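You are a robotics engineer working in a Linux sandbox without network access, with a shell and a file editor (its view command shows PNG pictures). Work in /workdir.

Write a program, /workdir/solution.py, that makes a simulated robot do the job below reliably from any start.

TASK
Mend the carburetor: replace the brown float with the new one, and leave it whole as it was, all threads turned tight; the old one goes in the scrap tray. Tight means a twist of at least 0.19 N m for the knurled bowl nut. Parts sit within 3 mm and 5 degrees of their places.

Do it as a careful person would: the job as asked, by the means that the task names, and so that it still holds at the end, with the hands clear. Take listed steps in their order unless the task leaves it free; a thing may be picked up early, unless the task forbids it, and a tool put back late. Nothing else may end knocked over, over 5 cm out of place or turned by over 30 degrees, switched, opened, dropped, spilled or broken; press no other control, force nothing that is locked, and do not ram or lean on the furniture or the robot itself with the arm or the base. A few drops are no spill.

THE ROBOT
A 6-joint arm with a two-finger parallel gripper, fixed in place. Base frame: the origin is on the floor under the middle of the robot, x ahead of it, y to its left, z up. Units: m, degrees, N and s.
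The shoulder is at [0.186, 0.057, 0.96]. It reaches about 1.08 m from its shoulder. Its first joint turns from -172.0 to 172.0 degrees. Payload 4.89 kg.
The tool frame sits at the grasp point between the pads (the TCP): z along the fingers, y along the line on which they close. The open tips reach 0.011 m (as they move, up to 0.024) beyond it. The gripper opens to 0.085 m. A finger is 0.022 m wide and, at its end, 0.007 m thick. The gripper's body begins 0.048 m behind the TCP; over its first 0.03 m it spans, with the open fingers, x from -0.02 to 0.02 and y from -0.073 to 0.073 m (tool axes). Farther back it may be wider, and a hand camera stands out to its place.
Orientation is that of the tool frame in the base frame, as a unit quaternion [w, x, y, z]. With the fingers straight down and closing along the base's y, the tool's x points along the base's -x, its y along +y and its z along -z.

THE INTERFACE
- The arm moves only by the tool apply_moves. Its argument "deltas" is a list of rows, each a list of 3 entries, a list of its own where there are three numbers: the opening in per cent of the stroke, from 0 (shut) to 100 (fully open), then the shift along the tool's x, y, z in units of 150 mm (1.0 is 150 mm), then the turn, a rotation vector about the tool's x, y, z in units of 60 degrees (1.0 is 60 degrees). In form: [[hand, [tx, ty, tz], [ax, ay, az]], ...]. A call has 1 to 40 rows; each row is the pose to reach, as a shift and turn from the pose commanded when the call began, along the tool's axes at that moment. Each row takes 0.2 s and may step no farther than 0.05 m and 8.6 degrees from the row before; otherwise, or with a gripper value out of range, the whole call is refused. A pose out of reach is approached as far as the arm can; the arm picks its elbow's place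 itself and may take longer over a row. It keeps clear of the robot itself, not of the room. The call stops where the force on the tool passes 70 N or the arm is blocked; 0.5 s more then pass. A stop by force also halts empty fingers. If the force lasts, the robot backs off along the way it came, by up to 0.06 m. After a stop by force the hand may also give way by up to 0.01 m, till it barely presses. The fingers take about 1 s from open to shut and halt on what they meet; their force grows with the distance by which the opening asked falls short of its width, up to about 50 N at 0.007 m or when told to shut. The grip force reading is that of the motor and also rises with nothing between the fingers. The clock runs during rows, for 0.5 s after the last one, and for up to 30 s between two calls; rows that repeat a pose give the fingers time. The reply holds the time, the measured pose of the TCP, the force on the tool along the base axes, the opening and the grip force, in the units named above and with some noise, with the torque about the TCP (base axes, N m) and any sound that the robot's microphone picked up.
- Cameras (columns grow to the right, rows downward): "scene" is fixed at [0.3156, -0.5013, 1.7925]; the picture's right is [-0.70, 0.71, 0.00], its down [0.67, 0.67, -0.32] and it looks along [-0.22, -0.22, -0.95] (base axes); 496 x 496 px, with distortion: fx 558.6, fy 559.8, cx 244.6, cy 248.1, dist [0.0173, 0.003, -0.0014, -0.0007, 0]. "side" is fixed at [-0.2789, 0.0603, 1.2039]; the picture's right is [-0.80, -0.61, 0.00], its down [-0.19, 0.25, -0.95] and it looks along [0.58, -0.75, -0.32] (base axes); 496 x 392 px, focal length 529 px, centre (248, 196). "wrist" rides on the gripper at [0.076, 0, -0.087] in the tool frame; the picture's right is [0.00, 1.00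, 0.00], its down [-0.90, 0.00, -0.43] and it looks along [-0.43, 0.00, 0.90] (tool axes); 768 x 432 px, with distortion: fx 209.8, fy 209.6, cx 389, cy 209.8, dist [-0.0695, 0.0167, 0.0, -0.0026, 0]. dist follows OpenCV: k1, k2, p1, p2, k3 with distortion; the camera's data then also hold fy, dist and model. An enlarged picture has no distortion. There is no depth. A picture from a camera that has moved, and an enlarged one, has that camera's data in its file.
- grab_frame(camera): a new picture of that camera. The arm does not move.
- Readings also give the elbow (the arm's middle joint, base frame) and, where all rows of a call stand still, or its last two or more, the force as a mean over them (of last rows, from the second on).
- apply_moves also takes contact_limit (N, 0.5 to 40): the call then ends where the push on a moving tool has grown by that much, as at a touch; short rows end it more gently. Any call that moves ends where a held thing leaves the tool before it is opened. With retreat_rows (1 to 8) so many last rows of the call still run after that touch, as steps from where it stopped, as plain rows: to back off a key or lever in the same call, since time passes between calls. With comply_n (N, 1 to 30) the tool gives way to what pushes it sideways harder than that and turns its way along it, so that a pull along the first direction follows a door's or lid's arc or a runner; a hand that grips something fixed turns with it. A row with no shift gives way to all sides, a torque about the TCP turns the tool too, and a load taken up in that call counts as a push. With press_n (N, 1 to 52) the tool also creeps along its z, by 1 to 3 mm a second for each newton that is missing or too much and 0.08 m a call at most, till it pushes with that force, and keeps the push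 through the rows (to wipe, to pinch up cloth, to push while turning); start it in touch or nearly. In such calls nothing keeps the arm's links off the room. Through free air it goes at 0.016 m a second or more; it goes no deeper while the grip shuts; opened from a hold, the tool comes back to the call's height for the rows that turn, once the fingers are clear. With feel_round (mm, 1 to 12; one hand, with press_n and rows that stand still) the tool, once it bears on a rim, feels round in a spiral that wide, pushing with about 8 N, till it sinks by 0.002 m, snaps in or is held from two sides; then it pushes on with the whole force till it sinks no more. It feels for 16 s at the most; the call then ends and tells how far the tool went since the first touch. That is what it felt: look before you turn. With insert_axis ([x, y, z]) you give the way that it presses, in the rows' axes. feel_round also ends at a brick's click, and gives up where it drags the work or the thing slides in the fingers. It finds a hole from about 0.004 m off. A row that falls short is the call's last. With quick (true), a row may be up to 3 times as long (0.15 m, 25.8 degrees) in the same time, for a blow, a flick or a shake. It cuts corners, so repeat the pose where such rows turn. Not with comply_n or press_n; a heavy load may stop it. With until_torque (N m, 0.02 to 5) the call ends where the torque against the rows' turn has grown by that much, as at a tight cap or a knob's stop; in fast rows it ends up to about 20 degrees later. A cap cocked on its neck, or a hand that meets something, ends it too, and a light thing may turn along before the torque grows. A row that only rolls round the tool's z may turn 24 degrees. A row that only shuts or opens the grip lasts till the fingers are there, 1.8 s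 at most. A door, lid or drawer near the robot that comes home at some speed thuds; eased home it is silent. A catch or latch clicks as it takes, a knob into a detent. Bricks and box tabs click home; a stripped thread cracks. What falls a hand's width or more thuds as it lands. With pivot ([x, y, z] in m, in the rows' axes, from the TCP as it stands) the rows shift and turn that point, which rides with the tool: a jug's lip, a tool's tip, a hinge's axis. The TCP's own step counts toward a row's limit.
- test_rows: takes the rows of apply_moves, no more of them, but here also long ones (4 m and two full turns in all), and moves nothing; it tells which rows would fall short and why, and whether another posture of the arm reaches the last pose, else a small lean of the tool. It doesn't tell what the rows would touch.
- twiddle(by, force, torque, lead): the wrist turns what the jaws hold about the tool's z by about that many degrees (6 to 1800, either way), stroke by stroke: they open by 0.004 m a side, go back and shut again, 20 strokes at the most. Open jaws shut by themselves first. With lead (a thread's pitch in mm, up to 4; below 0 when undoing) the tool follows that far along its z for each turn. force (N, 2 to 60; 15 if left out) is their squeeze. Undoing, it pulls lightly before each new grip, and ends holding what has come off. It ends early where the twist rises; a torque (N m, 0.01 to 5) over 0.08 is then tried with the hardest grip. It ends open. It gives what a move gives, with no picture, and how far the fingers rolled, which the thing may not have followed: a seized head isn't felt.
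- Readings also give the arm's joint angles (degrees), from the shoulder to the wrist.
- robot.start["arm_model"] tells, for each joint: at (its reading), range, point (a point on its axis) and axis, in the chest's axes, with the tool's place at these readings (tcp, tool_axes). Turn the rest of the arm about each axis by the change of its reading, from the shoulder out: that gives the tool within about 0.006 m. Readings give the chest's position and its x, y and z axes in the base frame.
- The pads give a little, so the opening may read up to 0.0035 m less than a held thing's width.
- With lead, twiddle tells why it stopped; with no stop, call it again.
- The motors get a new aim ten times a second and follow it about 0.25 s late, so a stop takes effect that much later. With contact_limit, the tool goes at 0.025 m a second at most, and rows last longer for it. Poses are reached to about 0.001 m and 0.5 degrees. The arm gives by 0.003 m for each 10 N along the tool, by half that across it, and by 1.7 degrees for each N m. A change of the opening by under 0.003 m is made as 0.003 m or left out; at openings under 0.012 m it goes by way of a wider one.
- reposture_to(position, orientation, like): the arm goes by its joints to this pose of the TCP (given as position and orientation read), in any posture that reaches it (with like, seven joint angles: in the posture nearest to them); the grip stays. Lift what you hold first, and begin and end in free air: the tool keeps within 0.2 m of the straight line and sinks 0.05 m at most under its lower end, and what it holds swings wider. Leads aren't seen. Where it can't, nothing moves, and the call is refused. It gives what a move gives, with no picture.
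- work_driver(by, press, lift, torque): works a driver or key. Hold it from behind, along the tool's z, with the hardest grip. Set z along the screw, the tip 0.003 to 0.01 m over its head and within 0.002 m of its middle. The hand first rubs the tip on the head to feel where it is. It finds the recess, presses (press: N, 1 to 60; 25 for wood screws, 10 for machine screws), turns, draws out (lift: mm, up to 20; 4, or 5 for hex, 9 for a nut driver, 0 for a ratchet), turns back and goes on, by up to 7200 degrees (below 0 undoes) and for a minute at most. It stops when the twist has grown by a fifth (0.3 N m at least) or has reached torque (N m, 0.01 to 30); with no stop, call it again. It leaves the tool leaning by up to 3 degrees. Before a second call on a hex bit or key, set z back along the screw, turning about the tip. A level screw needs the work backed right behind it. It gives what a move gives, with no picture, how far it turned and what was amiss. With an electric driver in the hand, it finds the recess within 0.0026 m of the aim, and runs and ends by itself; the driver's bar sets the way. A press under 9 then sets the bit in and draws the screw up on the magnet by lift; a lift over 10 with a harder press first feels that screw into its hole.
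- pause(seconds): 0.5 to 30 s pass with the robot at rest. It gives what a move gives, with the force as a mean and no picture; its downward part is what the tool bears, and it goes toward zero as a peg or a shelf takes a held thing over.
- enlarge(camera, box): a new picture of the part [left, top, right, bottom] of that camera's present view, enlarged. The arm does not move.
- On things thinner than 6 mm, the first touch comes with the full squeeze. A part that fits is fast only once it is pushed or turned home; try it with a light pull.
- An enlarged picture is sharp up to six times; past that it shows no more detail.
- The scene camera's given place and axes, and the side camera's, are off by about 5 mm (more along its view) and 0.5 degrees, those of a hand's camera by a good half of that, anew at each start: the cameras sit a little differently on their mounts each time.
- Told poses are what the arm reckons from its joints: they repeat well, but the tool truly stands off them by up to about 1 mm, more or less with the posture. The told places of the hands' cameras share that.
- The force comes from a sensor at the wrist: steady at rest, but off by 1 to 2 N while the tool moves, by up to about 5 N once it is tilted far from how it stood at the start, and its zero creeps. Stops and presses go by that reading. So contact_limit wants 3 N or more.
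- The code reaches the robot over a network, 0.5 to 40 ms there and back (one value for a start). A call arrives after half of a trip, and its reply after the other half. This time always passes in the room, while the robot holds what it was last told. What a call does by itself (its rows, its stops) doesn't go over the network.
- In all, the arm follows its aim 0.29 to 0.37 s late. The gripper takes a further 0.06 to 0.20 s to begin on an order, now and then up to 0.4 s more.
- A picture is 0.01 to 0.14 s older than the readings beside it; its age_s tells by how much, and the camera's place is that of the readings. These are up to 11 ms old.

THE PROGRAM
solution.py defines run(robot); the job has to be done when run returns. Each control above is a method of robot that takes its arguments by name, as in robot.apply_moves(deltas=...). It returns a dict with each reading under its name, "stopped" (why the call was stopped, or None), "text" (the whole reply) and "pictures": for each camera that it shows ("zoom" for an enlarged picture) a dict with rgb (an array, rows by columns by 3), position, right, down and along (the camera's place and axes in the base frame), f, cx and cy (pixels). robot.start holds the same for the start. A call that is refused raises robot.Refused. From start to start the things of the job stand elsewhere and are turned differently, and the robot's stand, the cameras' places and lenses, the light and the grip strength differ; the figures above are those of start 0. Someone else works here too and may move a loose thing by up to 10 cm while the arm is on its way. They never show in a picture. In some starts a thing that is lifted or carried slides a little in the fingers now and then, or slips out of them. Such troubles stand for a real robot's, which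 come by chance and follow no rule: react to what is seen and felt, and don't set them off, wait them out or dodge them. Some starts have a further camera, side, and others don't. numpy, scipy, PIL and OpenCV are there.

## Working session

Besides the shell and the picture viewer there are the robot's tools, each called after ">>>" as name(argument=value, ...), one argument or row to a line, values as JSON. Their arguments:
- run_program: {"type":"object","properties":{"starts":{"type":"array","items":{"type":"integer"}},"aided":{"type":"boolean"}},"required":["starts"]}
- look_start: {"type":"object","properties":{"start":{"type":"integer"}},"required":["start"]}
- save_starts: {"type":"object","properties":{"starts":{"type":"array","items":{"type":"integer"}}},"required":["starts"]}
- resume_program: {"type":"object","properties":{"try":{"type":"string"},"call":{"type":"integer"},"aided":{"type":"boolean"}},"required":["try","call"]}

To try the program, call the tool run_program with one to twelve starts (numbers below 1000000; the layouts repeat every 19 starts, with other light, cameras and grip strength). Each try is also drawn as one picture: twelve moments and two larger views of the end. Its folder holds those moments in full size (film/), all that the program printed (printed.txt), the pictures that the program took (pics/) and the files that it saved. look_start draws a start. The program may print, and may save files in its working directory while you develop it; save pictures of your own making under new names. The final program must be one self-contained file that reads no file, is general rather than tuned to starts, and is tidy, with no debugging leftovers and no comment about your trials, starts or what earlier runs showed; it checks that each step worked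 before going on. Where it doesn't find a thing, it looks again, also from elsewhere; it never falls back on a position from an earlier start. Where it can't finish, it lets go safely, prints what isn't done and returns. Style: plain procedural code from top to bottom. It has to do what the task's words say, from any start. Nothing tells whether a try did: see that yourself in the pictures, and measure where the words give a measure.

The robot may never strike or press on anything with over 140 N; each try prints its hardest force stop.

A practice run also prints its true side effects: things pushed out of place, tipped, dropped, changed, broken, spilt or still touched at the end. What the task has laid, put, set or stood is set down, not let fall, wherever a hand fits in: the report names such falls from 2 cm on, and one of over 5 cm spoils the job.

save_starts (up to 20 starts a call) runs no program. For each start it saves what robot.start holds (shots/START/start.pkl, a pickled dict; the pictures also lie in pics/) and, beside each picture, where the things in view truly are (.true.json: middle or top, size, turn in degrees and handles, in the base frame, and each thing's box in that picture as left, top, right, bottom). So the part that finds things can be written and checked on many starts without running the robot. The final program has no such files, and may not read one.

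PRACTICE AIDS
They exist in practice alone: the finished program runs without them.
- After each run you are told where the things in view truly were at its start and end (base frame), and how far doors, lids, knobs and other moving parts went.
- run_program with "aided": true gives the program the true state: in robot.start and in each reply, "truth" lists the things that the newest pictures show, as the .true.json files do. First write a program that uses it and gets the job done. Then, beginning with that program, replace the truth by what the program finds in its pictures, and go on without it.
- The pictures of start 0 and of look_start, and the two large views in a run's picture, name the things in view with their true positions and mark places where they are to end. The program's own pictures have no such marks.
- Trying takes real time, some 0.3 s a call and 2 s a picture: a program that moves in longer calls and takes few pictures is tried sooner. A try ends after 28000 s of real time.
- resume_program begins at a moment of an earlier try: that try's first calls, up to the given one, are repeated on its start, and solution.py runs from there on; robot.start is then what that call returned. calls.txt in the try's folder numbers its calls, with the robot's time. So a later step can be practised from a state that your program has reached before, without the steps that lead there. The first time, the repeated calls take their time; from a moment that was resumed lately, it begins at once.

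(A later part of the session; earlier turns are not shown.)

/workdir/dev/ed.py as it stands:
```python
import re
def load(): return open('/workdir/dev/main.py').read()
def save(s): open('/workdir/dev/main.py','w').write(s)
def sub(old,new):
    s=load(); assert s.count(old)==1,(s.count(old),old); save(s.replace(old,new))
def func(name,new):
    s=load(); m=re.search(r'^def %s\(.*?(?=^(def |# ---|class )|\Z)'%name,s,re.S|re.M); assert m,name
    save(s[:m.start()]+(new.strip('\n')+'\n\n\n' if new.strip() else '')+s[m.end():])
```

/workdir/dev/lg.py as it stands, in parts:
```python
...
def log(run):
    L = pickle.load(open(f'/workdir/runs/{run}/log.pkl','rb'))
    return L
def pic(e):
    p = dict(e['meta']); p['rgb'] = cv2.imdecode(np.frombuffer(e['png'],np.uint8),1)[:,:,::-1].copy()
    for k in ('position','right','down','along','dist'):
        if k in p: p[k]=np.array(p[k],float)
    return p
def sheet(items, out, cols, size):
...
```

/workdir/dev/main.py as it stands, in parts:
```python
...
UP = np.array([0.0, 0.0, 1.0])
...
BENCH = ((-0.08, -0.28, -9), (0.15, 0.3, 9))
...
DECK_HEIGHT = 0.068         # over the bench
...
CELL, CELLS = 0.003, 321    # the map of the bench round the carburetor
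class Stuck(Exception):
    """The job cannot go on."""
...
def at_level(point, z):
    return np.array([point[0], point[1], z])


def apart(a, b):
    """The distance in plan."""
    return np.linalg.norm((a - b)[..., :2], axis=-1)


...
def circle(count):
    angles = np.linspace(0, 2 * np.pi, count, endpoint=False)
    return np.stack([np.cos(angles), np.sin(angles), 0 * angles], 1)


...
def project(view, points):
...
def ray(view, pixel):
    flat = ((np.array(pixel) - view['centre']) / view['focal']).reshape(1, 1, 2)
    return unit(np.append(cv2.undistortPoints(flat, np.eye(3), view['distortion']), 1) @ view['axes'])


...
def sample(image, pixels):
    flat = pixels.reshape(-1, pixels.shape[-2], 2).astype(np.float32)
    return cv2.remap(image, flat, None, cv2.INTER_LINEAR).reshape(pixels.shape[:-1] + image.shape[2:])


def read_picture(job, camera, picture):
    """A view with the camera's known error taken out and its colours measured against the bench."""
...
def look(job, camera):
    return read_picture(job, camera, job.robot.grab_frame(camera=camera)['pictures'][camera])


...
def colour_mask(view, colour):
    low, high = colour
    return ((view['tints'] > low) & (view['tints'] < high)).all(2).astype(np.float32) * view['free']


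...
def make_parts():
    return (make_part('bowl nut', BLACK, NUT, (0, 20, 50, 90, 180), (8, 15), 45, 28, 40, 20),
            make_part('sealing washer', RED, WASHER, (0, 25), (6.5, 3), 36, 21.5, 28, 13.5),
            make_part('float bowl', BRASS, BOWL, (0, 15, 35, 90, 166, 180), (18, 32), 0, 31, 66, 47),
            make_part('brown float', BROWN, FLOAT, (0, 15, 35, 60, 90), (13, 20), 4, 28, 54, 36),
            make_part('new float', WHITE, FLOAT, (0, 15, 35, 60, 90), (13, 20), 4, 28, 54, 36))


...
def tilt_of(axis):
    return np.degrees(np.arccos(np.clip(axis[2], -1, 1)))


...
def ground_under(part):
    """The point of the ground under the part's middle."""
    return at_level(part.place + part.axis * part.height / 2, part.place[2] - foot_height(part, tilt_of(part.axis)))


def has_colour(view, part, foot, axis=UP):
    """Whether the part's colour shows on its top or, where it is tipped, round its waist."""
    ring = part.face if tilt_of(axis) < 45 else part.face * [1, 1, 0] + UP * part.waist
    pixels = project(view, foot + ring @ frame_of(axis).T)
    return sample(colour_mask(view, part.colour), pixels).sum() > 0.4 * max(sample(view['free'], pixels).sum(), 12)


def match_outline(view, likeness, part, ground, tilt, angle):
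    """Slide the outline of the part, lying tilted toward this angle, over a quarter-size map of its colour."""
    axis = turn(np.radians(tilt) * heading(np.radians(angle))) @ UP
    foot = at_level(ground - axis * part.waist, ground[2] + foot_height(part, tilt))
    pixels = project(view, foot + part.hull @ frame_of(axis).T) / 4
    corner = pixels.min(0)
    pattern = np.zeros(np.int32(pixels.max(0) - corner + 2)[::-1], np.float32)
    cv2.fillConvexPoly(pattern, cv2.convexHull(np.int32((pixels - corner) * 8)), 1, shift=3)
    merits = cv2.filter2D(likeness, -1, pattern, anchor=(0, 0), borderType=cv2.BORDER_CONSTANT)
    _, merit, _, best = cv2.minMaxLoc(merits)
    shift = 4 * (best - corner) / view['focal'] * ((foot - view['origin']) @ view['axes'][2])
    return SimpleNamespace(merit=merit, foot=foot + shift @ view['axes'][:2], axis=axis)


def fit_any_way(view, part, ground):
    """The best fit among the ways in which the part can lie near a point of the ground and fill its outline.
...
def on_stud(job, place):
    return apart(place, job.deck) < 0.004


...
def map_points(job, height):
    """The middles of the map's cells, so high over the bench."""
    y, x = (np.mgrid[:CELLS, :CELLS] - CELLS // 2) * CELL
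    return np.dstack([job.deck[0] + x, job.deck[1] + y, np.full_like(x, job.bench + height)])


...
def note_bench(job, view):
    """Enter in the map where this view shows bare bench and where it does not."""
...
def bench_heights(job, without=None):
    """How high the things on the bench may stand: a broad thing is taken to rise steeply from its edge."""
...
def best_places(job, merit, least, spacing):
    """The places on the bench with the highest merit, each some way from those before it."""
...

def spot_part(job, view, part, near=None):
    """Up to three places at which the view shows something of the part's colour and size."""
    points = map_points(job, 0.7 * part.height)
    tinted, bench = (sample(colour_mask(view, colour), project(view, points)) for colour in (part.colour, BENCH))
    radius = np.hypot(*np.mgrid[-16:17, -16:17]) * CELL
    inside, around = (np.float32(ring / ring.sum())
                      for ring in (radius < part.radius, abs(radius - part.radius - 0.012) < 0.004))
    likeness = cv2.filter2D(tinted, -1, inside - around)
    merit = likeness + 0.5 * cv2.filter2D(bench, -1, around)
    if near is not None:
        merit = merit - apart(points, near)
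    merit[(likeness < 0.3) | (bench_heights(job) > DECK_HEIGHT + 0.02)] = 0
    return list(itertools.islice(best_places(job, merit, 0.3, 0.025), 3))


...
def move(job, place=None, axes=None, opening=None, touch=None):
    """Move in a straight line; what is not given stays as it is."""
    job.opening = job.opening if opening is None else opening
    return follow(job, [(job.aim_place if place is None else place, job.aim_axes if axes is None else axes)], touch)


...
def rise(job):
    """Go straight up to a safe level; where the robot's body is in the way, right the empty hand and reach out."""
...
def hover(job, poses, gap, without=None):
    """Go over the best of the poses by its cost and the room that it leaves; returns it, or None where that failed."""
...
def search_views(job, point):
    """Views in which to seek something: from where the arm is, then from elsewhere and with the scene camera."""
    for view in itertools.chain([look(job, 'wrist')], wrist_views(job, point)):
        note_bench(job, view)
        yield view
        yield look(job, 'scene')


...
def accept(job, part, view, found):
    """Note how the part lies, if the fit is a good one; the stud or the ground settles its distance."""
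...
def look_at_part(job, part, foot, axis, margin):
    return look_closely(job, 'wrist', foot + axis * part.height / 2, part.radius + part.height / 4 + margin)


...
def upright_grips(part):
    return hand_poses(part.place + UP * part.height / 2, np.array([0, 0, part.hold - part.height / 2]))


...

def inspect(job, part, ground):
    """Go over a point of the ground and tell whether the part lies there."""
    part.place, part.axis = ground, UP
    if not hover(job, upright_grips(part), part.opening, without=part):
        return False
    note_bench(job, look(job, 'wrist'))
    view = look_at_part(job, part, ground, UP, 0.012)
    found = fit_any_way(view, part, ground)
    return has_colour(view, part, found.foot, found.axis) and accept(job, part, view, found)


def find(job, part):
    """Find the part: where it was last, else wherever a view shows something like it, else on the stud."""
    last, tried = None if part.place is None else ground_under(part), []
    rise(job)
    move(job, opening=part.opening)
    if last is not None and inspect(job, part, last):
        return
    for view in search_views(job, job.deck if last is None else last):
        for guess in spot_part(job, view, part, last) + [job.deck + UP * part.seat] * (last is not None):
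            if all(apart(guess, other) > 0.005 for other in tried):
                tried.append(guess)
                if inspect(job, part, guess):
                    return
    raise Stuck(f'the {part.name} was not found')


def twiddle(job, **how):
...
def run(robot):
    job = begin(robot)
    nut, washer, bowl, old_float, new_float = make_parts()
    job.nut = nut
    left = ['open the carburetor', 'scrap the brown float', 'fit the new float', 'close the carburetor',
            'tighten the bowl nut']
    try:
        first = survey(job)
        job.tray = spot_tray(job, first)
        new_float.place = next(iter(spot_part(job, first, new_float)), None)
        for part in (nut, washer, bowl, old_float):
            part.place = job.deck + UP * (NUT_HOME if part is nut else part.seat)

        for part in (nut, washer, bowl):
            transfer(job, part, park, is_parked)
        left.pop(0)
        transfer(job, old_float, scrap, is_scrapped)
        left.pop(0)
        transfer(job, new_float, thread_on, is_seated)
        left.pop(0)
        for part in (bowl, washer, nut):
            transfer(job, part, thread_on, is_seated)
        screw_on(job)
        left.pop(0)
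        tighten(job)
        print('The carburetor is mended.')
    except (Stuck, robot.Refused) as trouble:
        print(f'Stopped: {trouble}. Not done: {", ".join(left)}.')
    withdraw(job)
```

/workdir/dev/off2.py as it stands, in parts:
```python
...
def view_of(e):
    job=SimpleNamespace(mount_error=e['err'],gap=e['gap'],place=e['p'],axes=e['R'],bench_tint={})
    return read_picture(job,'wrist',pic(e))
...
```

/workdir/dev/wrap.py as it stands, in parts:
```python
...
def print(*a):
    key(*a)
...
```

View /workdir/runs/021_start0/film.png

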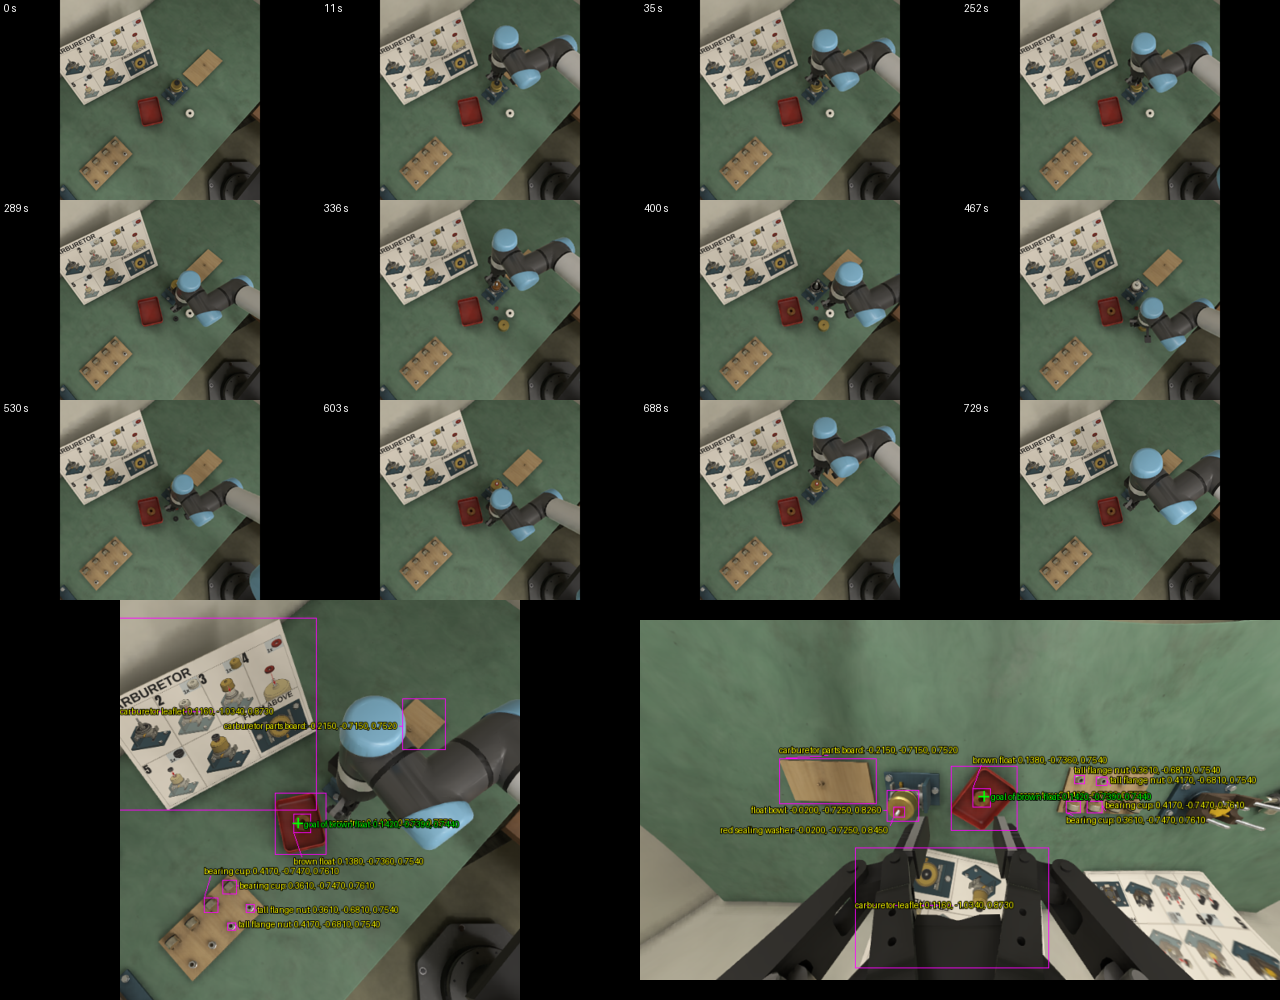

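View /workdir/runs/021_start5/film.png

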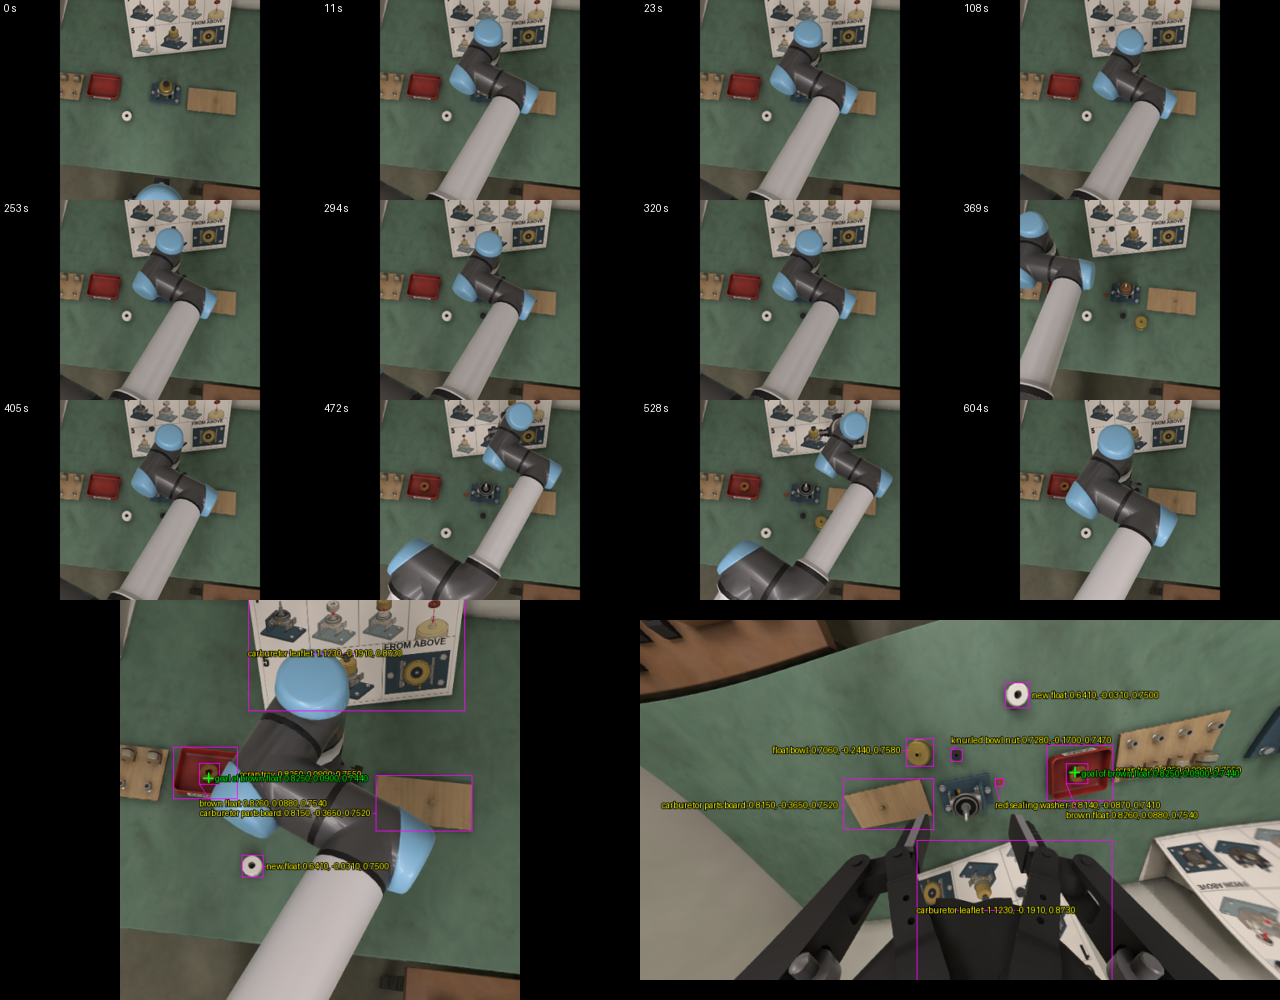

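```bash
cd /workdir && grep -n -B3 "measure off" runs/021_start0/out.txt runs/021_start2/out.txt runs/021_start5/out.txt | grep -E "pic|measure off" | head -14 | cut -c1-200; sed -n '/dropped new float/,/not taken/p' runs/021_start5/out.txt | grep -v test_rows | cut -c1-170 | head -70
```

```text
runs/021_start0/out.txt-743-[320 542.9]       grab_frame wrist pic 93
runs/021_start0/out.txt-744-[321 542.9]       enlarge wrist pic 94
runs/021_start0/out.txt:746:[321 542.9]       KEY measure off sealing washer [-0.4, -0.6, 2.3] q 1.00 tilt 12 head 119 true ([33.0, -668.0, 741.0], 180, True)
runs/021_start2/out.txt-482-[198 471.5]       grab_frame wrist pic 62
runs/021_start2/out.txt-483-[199 471.5]       enlarge wrist pic 63
runs/021_start2/out.txt:485:[199 471.5]       KEY measure off float bowl [2.5, -0.9, 4.6] q 0.52 tilt 11 head 171 true ([694.0, -268.0, 758.0], 0, True)
runs/021_start2/out.txt-943-[377 727.6]       enlarge wrist pic 118
runs/021_start2/out.txt:946:[377 727.6]       KEY measure off float bowl [-0.6, -3.2, 1.0] q 0.86 tilt 90 head -104 true ([746.0, -388.0, 765.0], 90, True)
runs/021_start2/out.txt-1217-[481 856.3]       grab_frame wrist pic 149
runs/021_start2/out.txt-1218-[482 856.3]       enlarge wrist pic 150
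runs/021_start2/out.txt:1220:[482 856.3]       KEY measure off bowl nut [-1.1, 0.2, 1.2] q 0.66 tilt 11 head -28 true ([789.0, -217.0, 747.0], 0, True)
runs/021_start5/out.txt-547-[225 468.2]       grab_frame wrist pic 75
runs/021_start5/out.txt-548-[226 468.2]       enlarge wrist pic 76
runs/021_start5/out.txt:550:[226 468.2]       KEY measure off new float [396.6, -208.2, 26.9] q 0.52 tilt 63 head 52 true ([641.0, -31.0, 750.0], 180, True)
[194 445.8]       KEY dropped new float row 9 from [-0.3, -0.2, 92.1] to [-184.2, 139.1, -58.0] tilt 180 fresh True
[194 445.8]     KEY no hover
[194 445.8]     < hover  
[194 445.8]     > check_hold
[194 445.8]     < check_hold False 
[194 445.8]   < thread_on False 
[194 445.8]   > find new float
[195 447.1]     apply_moves {} 2 position: [0.8249, -0.1707, 0.9099]; wrist_force: [-0.4, -0.3, -0.4]; moment: [0.05, -0.06, -0.01]; finger_gap: 0.036; gripper_force: 0.1
[196 448.6]     apply_moves {} 2 position: [0.8249, -0.1707, 0.9099]; wrist_force: [-0.1, -0.2, -0.4]; mean force: [-0.18, -0.25, -0.33]; moment: [0.04, 0.0, 0.0]; finger
[196 448.6]     > inspect new float
[196 448.6]       > hover
[198 449.9]         apply_moves {} 2 position: [0.8255, -0.1703, 0.9098]; wrist_force: [0.0, -0.4, 0.2]; moment: [0.07, 0.0, 0.0]; finger_gap: 0.0539; gripper_force: 0.2
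[198 449.9]       < hover  lean 0 then 0 yaw 0 cost 0.0 point [825.2, -170.1, 822.1]
[199 449.9]       grab_frame wrist pic 68
[200 449.9]       enlarge wrist pic 69
[200 449.9]     < inspect new float False 
[201 449.9]     grab_frame wrist pic 70
[201 449.9]     > inspect new float
[201 449.9]       > hover
[206 453.9]         apply_moves {} 6 position: [1.0211, -0.15, 0.9101]; wrist_force: [-0.8, -0.5, 0.4]; moment: [0.11, -0.11, 0.02]; finger_gap: 0.0539; gripper_force: 0.
[206 453.9]       < hover  lean 18 then 18 yaw 15 cost 9.3 point [1026.2, -149.1, 750.1]
[207 453.9]       grab_frame wrist pic 71
[208 453.9]       enlarge wrist pic 72
[208 453.9]       > accept new float
[208 453.9]       < accept new float False q 0.32 tilt 61 head 52 true ([641.0, -31.0, 750.0], 180, True) at [1018.6, -99.1, 748.0]
[208 453.9]     < inspect new float False 
[208 453.9]     > inspect new float
[208 453.9]       > hover
[216 461.1]         apply_moves {} 2 position: [1.0189, -0.1798, 0.9104]; wrist_force: [-0.6, 0.2, 0.4]; moment: [0.01, -0.06, -0.01]; finger_gap: 0.0539; gripper_force: 
[216 461.1]       < hover  lean 24 then 24 yaw 15 cost 12.3 point [1026.2, -179.1, 750.1]
[217 461.1]       grab_frame wrist pic 73
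[218 461.1]       enlarge wrist pic 74
[218 461.1]       > accept new float
[218 461.1]       < accept new float False q 0.29 tilt 63 head 13 true ([641.0, -31.0, 750.0], 180, True) at [1014.9, -137.0, 755.5]
[218 461.1]     < inspect new float False 
[218 461.1]     > inspect new float
[218 461.1]       > hover
[224 468.2]         apply_moves {} 3 position: [1.0192, -0.2149, 0.9101]; wrist_force: [-0.6, 0.2, -0.3]; moment: [0.01, -0.08, 0.0]; finger_gap: 0.0539; gripper_force: 0
[224 468.2]       < hover  lean 24 then 24 yaw 30 cost 12.6 point [1026.2, -212.1, 750.1]
[225 468.2]       grab_frame wrist pic 75
[226 468.2]       enlarge wrist pic 76
[226 468.2]       > accept new float
[226 468.2]       KEY measure off new float [396.6, -208.2, 26.9] q 0.52 tilt 63 head 52 true ([641.0, -31.0, 750.0], 180, True)
[226 468.2]       < accept new float True q 0.52 tilt 63 head 52 true ([641.0, -31.0, 750.0], 180, True) place [1032.1, -246.3, 772.2] free-place [0.0, 0.0, 0.0] ERR [396
[226 468.2]     < inspect new float True 
[226 468.2]   < find new float  
[226 468.2]   > take new float
[226 468.2]     > hover
[231 468.2]     KEY no hover
[231 468.2]     < hover  
[231 468.2]   KEY not taken new float 0.0539
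```

```bash
cd /workdir && python - <<'E'
import sys; sys.path.insert(0,'dev')
from lg import *
items=[]
for run,ids in (('021_start0',(94,)),('021_start2',(63,150)),('021_start5',(70,72,76))):
    L=log(run)
    for i in ids: items.append((pic(L[i])['rgb'],f'{run} {i}'))
sheet(items,'/tmp/m1.png',2,640)
E
```

```text
(no output)
```

View /tmp/m1.png

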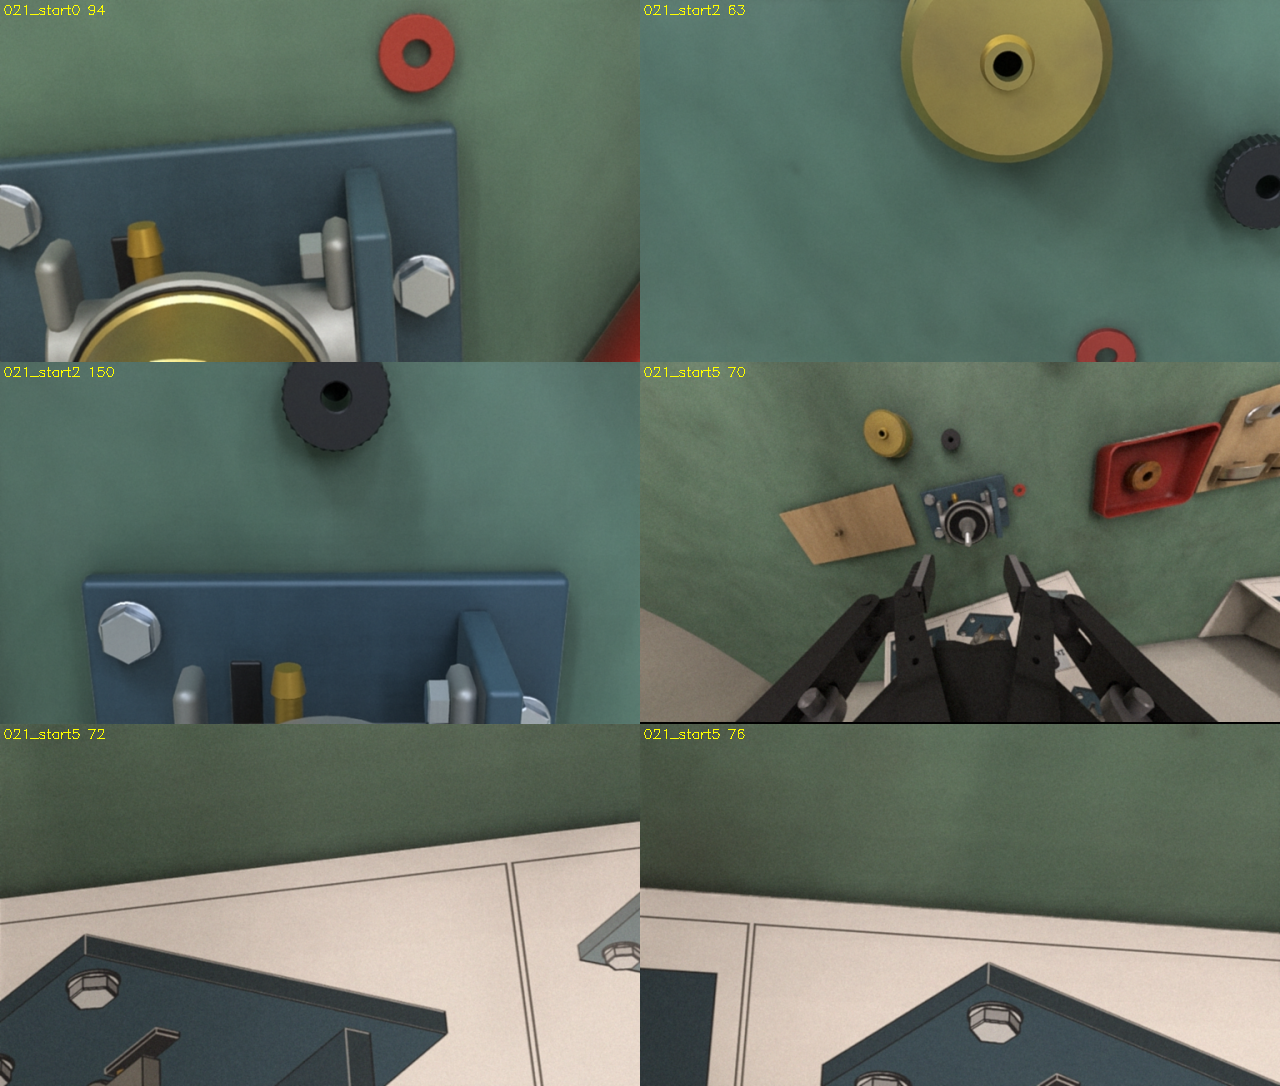

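```bash
cd /workdir && cat > dev/off6.py <<'E'
import sys, glob; sys.path.insert(0,'/workdir/dev')
from lg import log, pic
import main
from main import *
parts=make_parts()
NAMES={'bowl nut':'knurled bowl nut','sealing washer':'red sealing washer'}
res={p.name:([],[]) for p in parts}
for run in sys.argv[1:]:
    L=log(run)
    deck=None
    for e in L:
        for t in e['truth'] or []:
            if t['name']=='knurled bowl nut' and deck is None: deck=at_level(t['centre'],0.808)
    for i,e in enumerate(L):
        if 'dist' not in e['meta'] or i<12 or i%2 or not e['truth']: continue
        job=SimpleNamespace(mount_error=e['err'],gap=e['gap'],place=e['p'],axes=e['R'],bench_tint={},deck=deck,bench=0.7405)
        view=read_picture(job,e['cam'],pic(e))
        for part in parts:
            ts=[t for t in e['truth'] if t['name']==NAMES.get(part.name,part.name)]
            points = map_points(job, 0.7 * part.height)
            tinted, bench = (sample(colour_mask(view, colour), project(view, points)) for colour in (part.colour, BENCH))
            radius = np.hypot(*np.mgrid[-16:17, -16:17]) * CELL
            inside, around = (np.float32(ring / ring.sum()) for ring in (radius < part.radius, abs(radius - part.radius - 0.012) < 0.004))
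            likeness = cv2.filter2D(tinted, -1, inside - around)
            merit = likeness + 0.5 * cv2.filter2D(bench, -1, around); merit[likeness<0.3]=0
            near=np.zeros(merit.shape,bool)
            if ts:
                c=np.array(ts[0]['centre']); near=apart(points,c)<0.04+(c[2]>0.78)*0.06
                if c[2]<0.78 and apart(c,e['p'])<0.15: res[part.name][0].append(merit[near].max() if near.any() else 0)
            if ts: 
                m=merit*~near; res[part.name][1].append(m.max())
for n,(a,b) in res.items():
    print(n,'true',len(a),np.percentile(a,[2,10,25,50,90]).round(2),'false',len(b),np.percentile(b,[10,50,75,90,98]).round(2))
E
python dev/off6.py 021_start0 021_start2 021_start5 021_start7 021_start11 021_start4
```

```text
bowl nut true 116 [0.   0.94 1.21 1.3  1.36] false 159 [0.   0.67 0.82 0.89 1.02]
sealing washer true 79 [0.   0.86 1.24 1.27 1.32] false 153 [0.8  0.83 0.85 0.94 0.98]
float bowl true 53 [0.   0.13 1.31 1.44 1.47] false 159 [0.   0.   0.63 0.71 0.76]
brown float true 33 [0.   0.15 0.93 0.96 1.22] false 124 [0.   0.63 0.71 0.77 0.92]
new float true 60 [0.   0.   1.25 1.4  1.42] false 159 [0.65 0.82 0.87 0.89 0.97]
```

```bash
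cd /workdir && python - <<'E'
import sys; sys.path.insert(0,'dev')
from ed import *
func('spot_part','''
def spot_part(job, view, part, clearly, near=None):
    """Up to three places at which the view shows something of the part's colour and size, clearly or at all."""
    points = map_points(job, 0.7 * part.height)
    tinted, bench = (sample(colour_mask(view, colour), project(view, points)) for colour in (part.colour, BENCH))
    radius = np.hypot(*np.mgrid[-16:17, -16:17]) * CELL
    inside, around = (np.float32(ring / ring.sum())
                      for ring in (radius < part.radius, abs(radius - part.radius - 0.012) < 0.004))
    likeness = cv2.filter2D(tinted, -1, inside - around)
    merit = likeness + 0.5 * cv2.filter2D(bench, -1, around)
    merit[(likeness < 0.3) | (merit < 1.05 * clearly) | (bench_heights(job) > DECK_HEIGHT + 0.02)] = 0
    if near is not None:
        merit = merit - apart(points, near)
    return list(itertools.islice(best_places(job, merit, 0.3, 0.025), 3))
''')
sub('''def match_outline(''','''def blends_in(view, part, middle):
    """Whether the part's colour also shows round about it."""
    halo = middle + circle(48) @ view['axes'] * (np.hypot(part.radius, part.height / 2) + 0.004)
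    return sample(colour_mask(view, part.colour), project(view, halo)).mean() > 0.15


def match_outline(''')
func('inspect','''
def inspect(job, part, ground):
    """Go over a point of the ground and tell whether the part lies there; if it lies aside, go over it again."""
    for _ in range(3):
        part.place, part.axis = ground, UP
        if not hover(job, upright_grips(part), part.opening, without=part):
            return False
        note_bench(job, look(job, 'wrist'))
        view = look_at_part(job, part, ground, UP, 0.012)
        found = fit_any_way(view, part, ground)
        middle = found.foot + found.axis * part.height / 2
        doubtful = found.quality < 0.65 and not on_stud(job, middle) and blends_in(view, part, middle)
        if doubtful or not has_colour(view, part, found.foot, found.axis) or not accept(job, part, view, found):
            return False
        ground, guess = ground_under(part), ground
        if apart(ground, guess) < 0.01:
            break
    return True
''')
func('find','''
def find(job, part):
    """Find the part: where it was last, else on the stud or wherever a view shows something like it."""
    last, tried = None if part.place is None else ground_under(part), []
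    rise(job)
    move(job, opening=part.opening)
    if last is not None and inspect(job, part, last):
        return
    for count, view in enumerate(search_views(job, job.deck if last is None else last)):
        for guess in spot_part(job, view, part, count < 4, last) + [job.deck + UP * part.seat] * (last is not None):
            if all(apart(guess, other) > 0.005 for other in tried):
                tried.append(guess)
                if inspect(job, part, guess):
                    return
    raise Stuck(f'the {part.name} was not found')
''')
sub('spot_part(job, first, new_float))','spot_part(job, first, new_float, clearly=True))')
E
sed -i 's/spot_part(job, first, new_float))/spot_part(job, first, new_float, True))/' dev/h2.py
cat > dev/off7.py <<'E'
import sys, glob; sys.path.insert(0,'/workdir/dev')
from lg import log, pic
import main
from main import *
from off2 import view_of
parts=make_parts()
NAMES={'bowl nut':'knurled bowl nut','sealing washer':'red sealing washer'}
for run in sys.argv[1:]:
    for i,e in enumerate(log(run)):
        if 'dist' in e['meta'] or e['cam']!='wrist' or '/inspect' not in e['tag']: continue
        part=[p for p in parts if e['tag'].endswith(p.name)][0]
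        ts=[t for t in e['truth'] or [] if t['name']==NAMES.get(part.name,part.name)]
        v=view_of(e); r=ray(v,v['rgb'].shape[1::-1]/np.array(2))
        there=ts and (abs(project(v,np.array(ts[0]['centre']))-[384,216])<[200,150]).all()
        if there: continue
        g=v['origin']+r*(0.7405+part.height/2-v['origin'][2])/r[2]; g[2]=0.7405
        f=fit_any_way(v,part,g); middle=f.foot+f.axis*part.height/2
        halo = middle + circle(48) @ v['axes'] * (np.hypot(part.radius, part.height / 2) + 0.004)
        if f.quality>0.35: print(run,i,part.name,'q %.2f tilt %.0f'%(f.quality,tilt_of(f.axis)),'colour',has_colour(v,part,f.foot,f.axis),'halo %.2f'%sample(colour_mask(v, part.colour), project(v, halo)).mean(), ts and project(v,np.array(ts[0]['centre'])).round())
E
python dev/off7.py 021_start5 021_start4 > /tmp/a.txt & python dev/off7.py 021_start0 020_start1 021_start2 > /tmp/b.txt; wait; cat /tmp/a.txt /tmp/b.txt
```

```text
021_start5 69 new float q 0.44 tilt 90 colour True halo 0.06 [ 1025. -1206.]
021_start5 76 new float q 0.51 tilt 63 colour True halo 0.35 [ 20000. -20000.]
021_start5 78 new float q 0.50 tilt 60 colour True halo 0.54 [ 20000. -20000.]
021_start5 82 new float q 0.50 tilt 63 colour True halo 0.56 [ 20000. -20000.]
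021_start5 84 new float q 0.48 tilt 60 colour True halo 0.54 [ 20000. -20000.]
021_start5 86 new float q 0.56 tilt 58 colour True halo 0.55 [ 20000. -20000.]
021_start5 88 new float q 0.49 tilt 59 colour True halo 0.29 [ 20000. -20000.]
021_start5 90 new float q 0.48 tilt 59 colour True halo 0.33 [ 20000. -20000.]
021_start5 92 new float q 0.47 tilt 59 colour True halo 0.43 [ 20000. -20000.]
021_start5 94 new float q 0.51 tilt 59 colour True halo 0.24 [ 20000. -20000.]
021_start5 96 new float q 0.47 tilt 58 colour True halo 0.47 [ 20000. -20000.]
021_start5 98 new float q 0.47 tilt 58 colour True halo 0.49 [ 20000. -20000.]
021_start5 100 new float q 0.53 tilt 58 colour True halo 0.50 [ 20000. -20000.]
021_start5 102 new float q 0.50 tilt 64 colour True halo 0.56 [ 20000. -20000.]
021_start5 104 new float q 0.57 tilt 58 colour True halo 0.35 [ 20000. -20000.]
021_start5 106 new float q 0.50 tilt 64 colour True halo 0.56 [ 20000. -20000.]
021_start4 30 sealing washer q 0.88 tilt 0 colour True halo 0.00 [ 83. 298.]
021_start4 38 float bowl q 0.76 tilt 180 colour True halo 0.00 [573. 392.]
021_start4 89 new float q 0.40 tilt 90 colour True halo 0.06 [ 842. -329.]
021_start0 47 brown float q 0.55 tilt 89 colour False halo 0.02 [488. 532.]
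021_start0 94 sealing washer q 1.00 tilt 12 colour True halo 0.00 [501.  58.]
021_start0 125 bowl nut q 0.51 tilt 94 colour False halo 0.04 [-695. 1160.]
021_start0 127 bowl nut q 0.60 tilt 58 colour False halo 0.02 [ 3141. -3841.]
021_start0 134 bowl nut q 0.43 tilt 90 colour False halo 0.03 [-1342. -4529.]
020_start1 70 new float q 0.79 tilt 0 colour True halo 0.00 [205. 382.]
020_start1 73 new float q 0.35 tilt 0 colour False halo 0.11 [-59. 311.]
020_start1 77 new float q 0.59 tilt 80 colour False halo 0.06 [587. 657.]
021_start2 24 bowl nut q 0.36 tilt 89 colour True halo 0.00 [452.  23.]
021_start2 63 float bowl q 0.52 tilt 12 colour True halo 0.00 [440.  63.]
021_start2 95 new float q 0.74 tilt 0 colour True halo 0.00 [610. 351.]
021_start2 150 bowl nut q 0.74 tilt 12 colour True halo 0.00 [403.  34.]
```

```bash
cd /workdir && python - <<'E'
import sys; sys.path.insert(0,'dev')
from ed import *
sub('''        middle = found.foot + found.axis * part.height / 2
        doubtful = found.quality < 0.65 and not on_stud(job, middle) and blends_in(view, part, middle)
        if doubtful or not has_colour(view, part, found.foot, found.axis) or not accept(job, part, view, found):
            return False
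''','''        if not is_likely(job, view, part, found) or not accept(job, part, view, found):
            return False
''')
func('blends_in','')
sub('''def inspect(job, part, ground):''','''def is_likely(job, view, part, found):
    """Whether a fit is the part: it must be the closer if it is tipped, or if the colour also shows round about."""
    middle = found.foot + found.axis * part.height / 2
    halo = middle + circle(48) @ view['axes'] * (np.hypot(part.radius, part.height / 2) + 0.004)
    blends_in = not on_stud(job, middle) and sample(colour_mask(view, part.colour), project(view, halo)).mean() > 0.15
    least = 0.45 + 0.08 * (abs(found.axis[2]) < 1) + 0.15 * blends_in
    return found.quality > least and has_colour(view, part, found.foot, found.axis)


def inspect(job, part, ground):''')
E
grep -n "not taken" -B14 runs/021_start2/out.txt | grep -v test_rows | cut -c1-220 | tail -18; cat dev/main.py dev/wrap.py dev/h3.py > solution.py && python -c "import solution"
```

```text
501-[204 485.4]       < accept float bowl False q 0.37 tilt 11 head 174 true ([694.0, -268.0, 758.0], 0, True) at [691.2, -269.1, 760.5]
502-[204 485.4]     < measure float bowl  
503:[204 485.4]   KEY not taken float bowl 0.0664
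--
715-[284 578.8]       < accept new float True q 0.76 tilt 0 head 0 true ([899.0, -73.0, 750.0], 0, True) place [899.3, -73.5, 739.5] free-place [0.0, -0.0, -0.1] ERR [0.3, -0.5, -0.4]
716-[284 578.8]     < inspect new float True 
717-[284 578.8]   < find new float  
718-[284 578.8]   > take new float
719-[284 578.8]     > hover
721-[286 580.6]       apply_moves {} 2 position: [0.8996, -0.0737, 0.9098]; wrist_force: [0.9, 0.1, 0.2]; moment: [-0.03, 0.11, -0.01]; finger_gap: 0.0541; gripper_force: 0.0
722-[286 580.6]     < hover  lean 0 then 0 yaw 0 cost 0.0 point [899.3, -73.5, 749.6]
723-[287 585.8]     apply_moves {'contact_limit': 8} 21 position: [0.8998, -0.0742, 0.8022]; wrist_force: [0.5, 0.0, 0.5]; moment: [-0.02, 0.07, 0.01]; finger_gap: 0.0541; gripper_force: 0.1
724-[288 589.2]     apply_moves {'contact_limit': 4} 14 position: [0.8996, -0.0739, 0.7671]; wrist_force: [0.5, 0.2, 0.8]; moment: [-0.05, 0.04, 0.0]; finger_gap: 0.0541; gripper_force: 0.0
725-[288 589.2]     > measure new float
726-[289 589.2]       enlarge wrist pic 93
727-[289 589.2]       fit q 0.02 [898.1, -67.9, 742.3]
728-[289 589.2]     < measure new float  
729:[289 589.2]   KEY not taken new float 0.0541
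```

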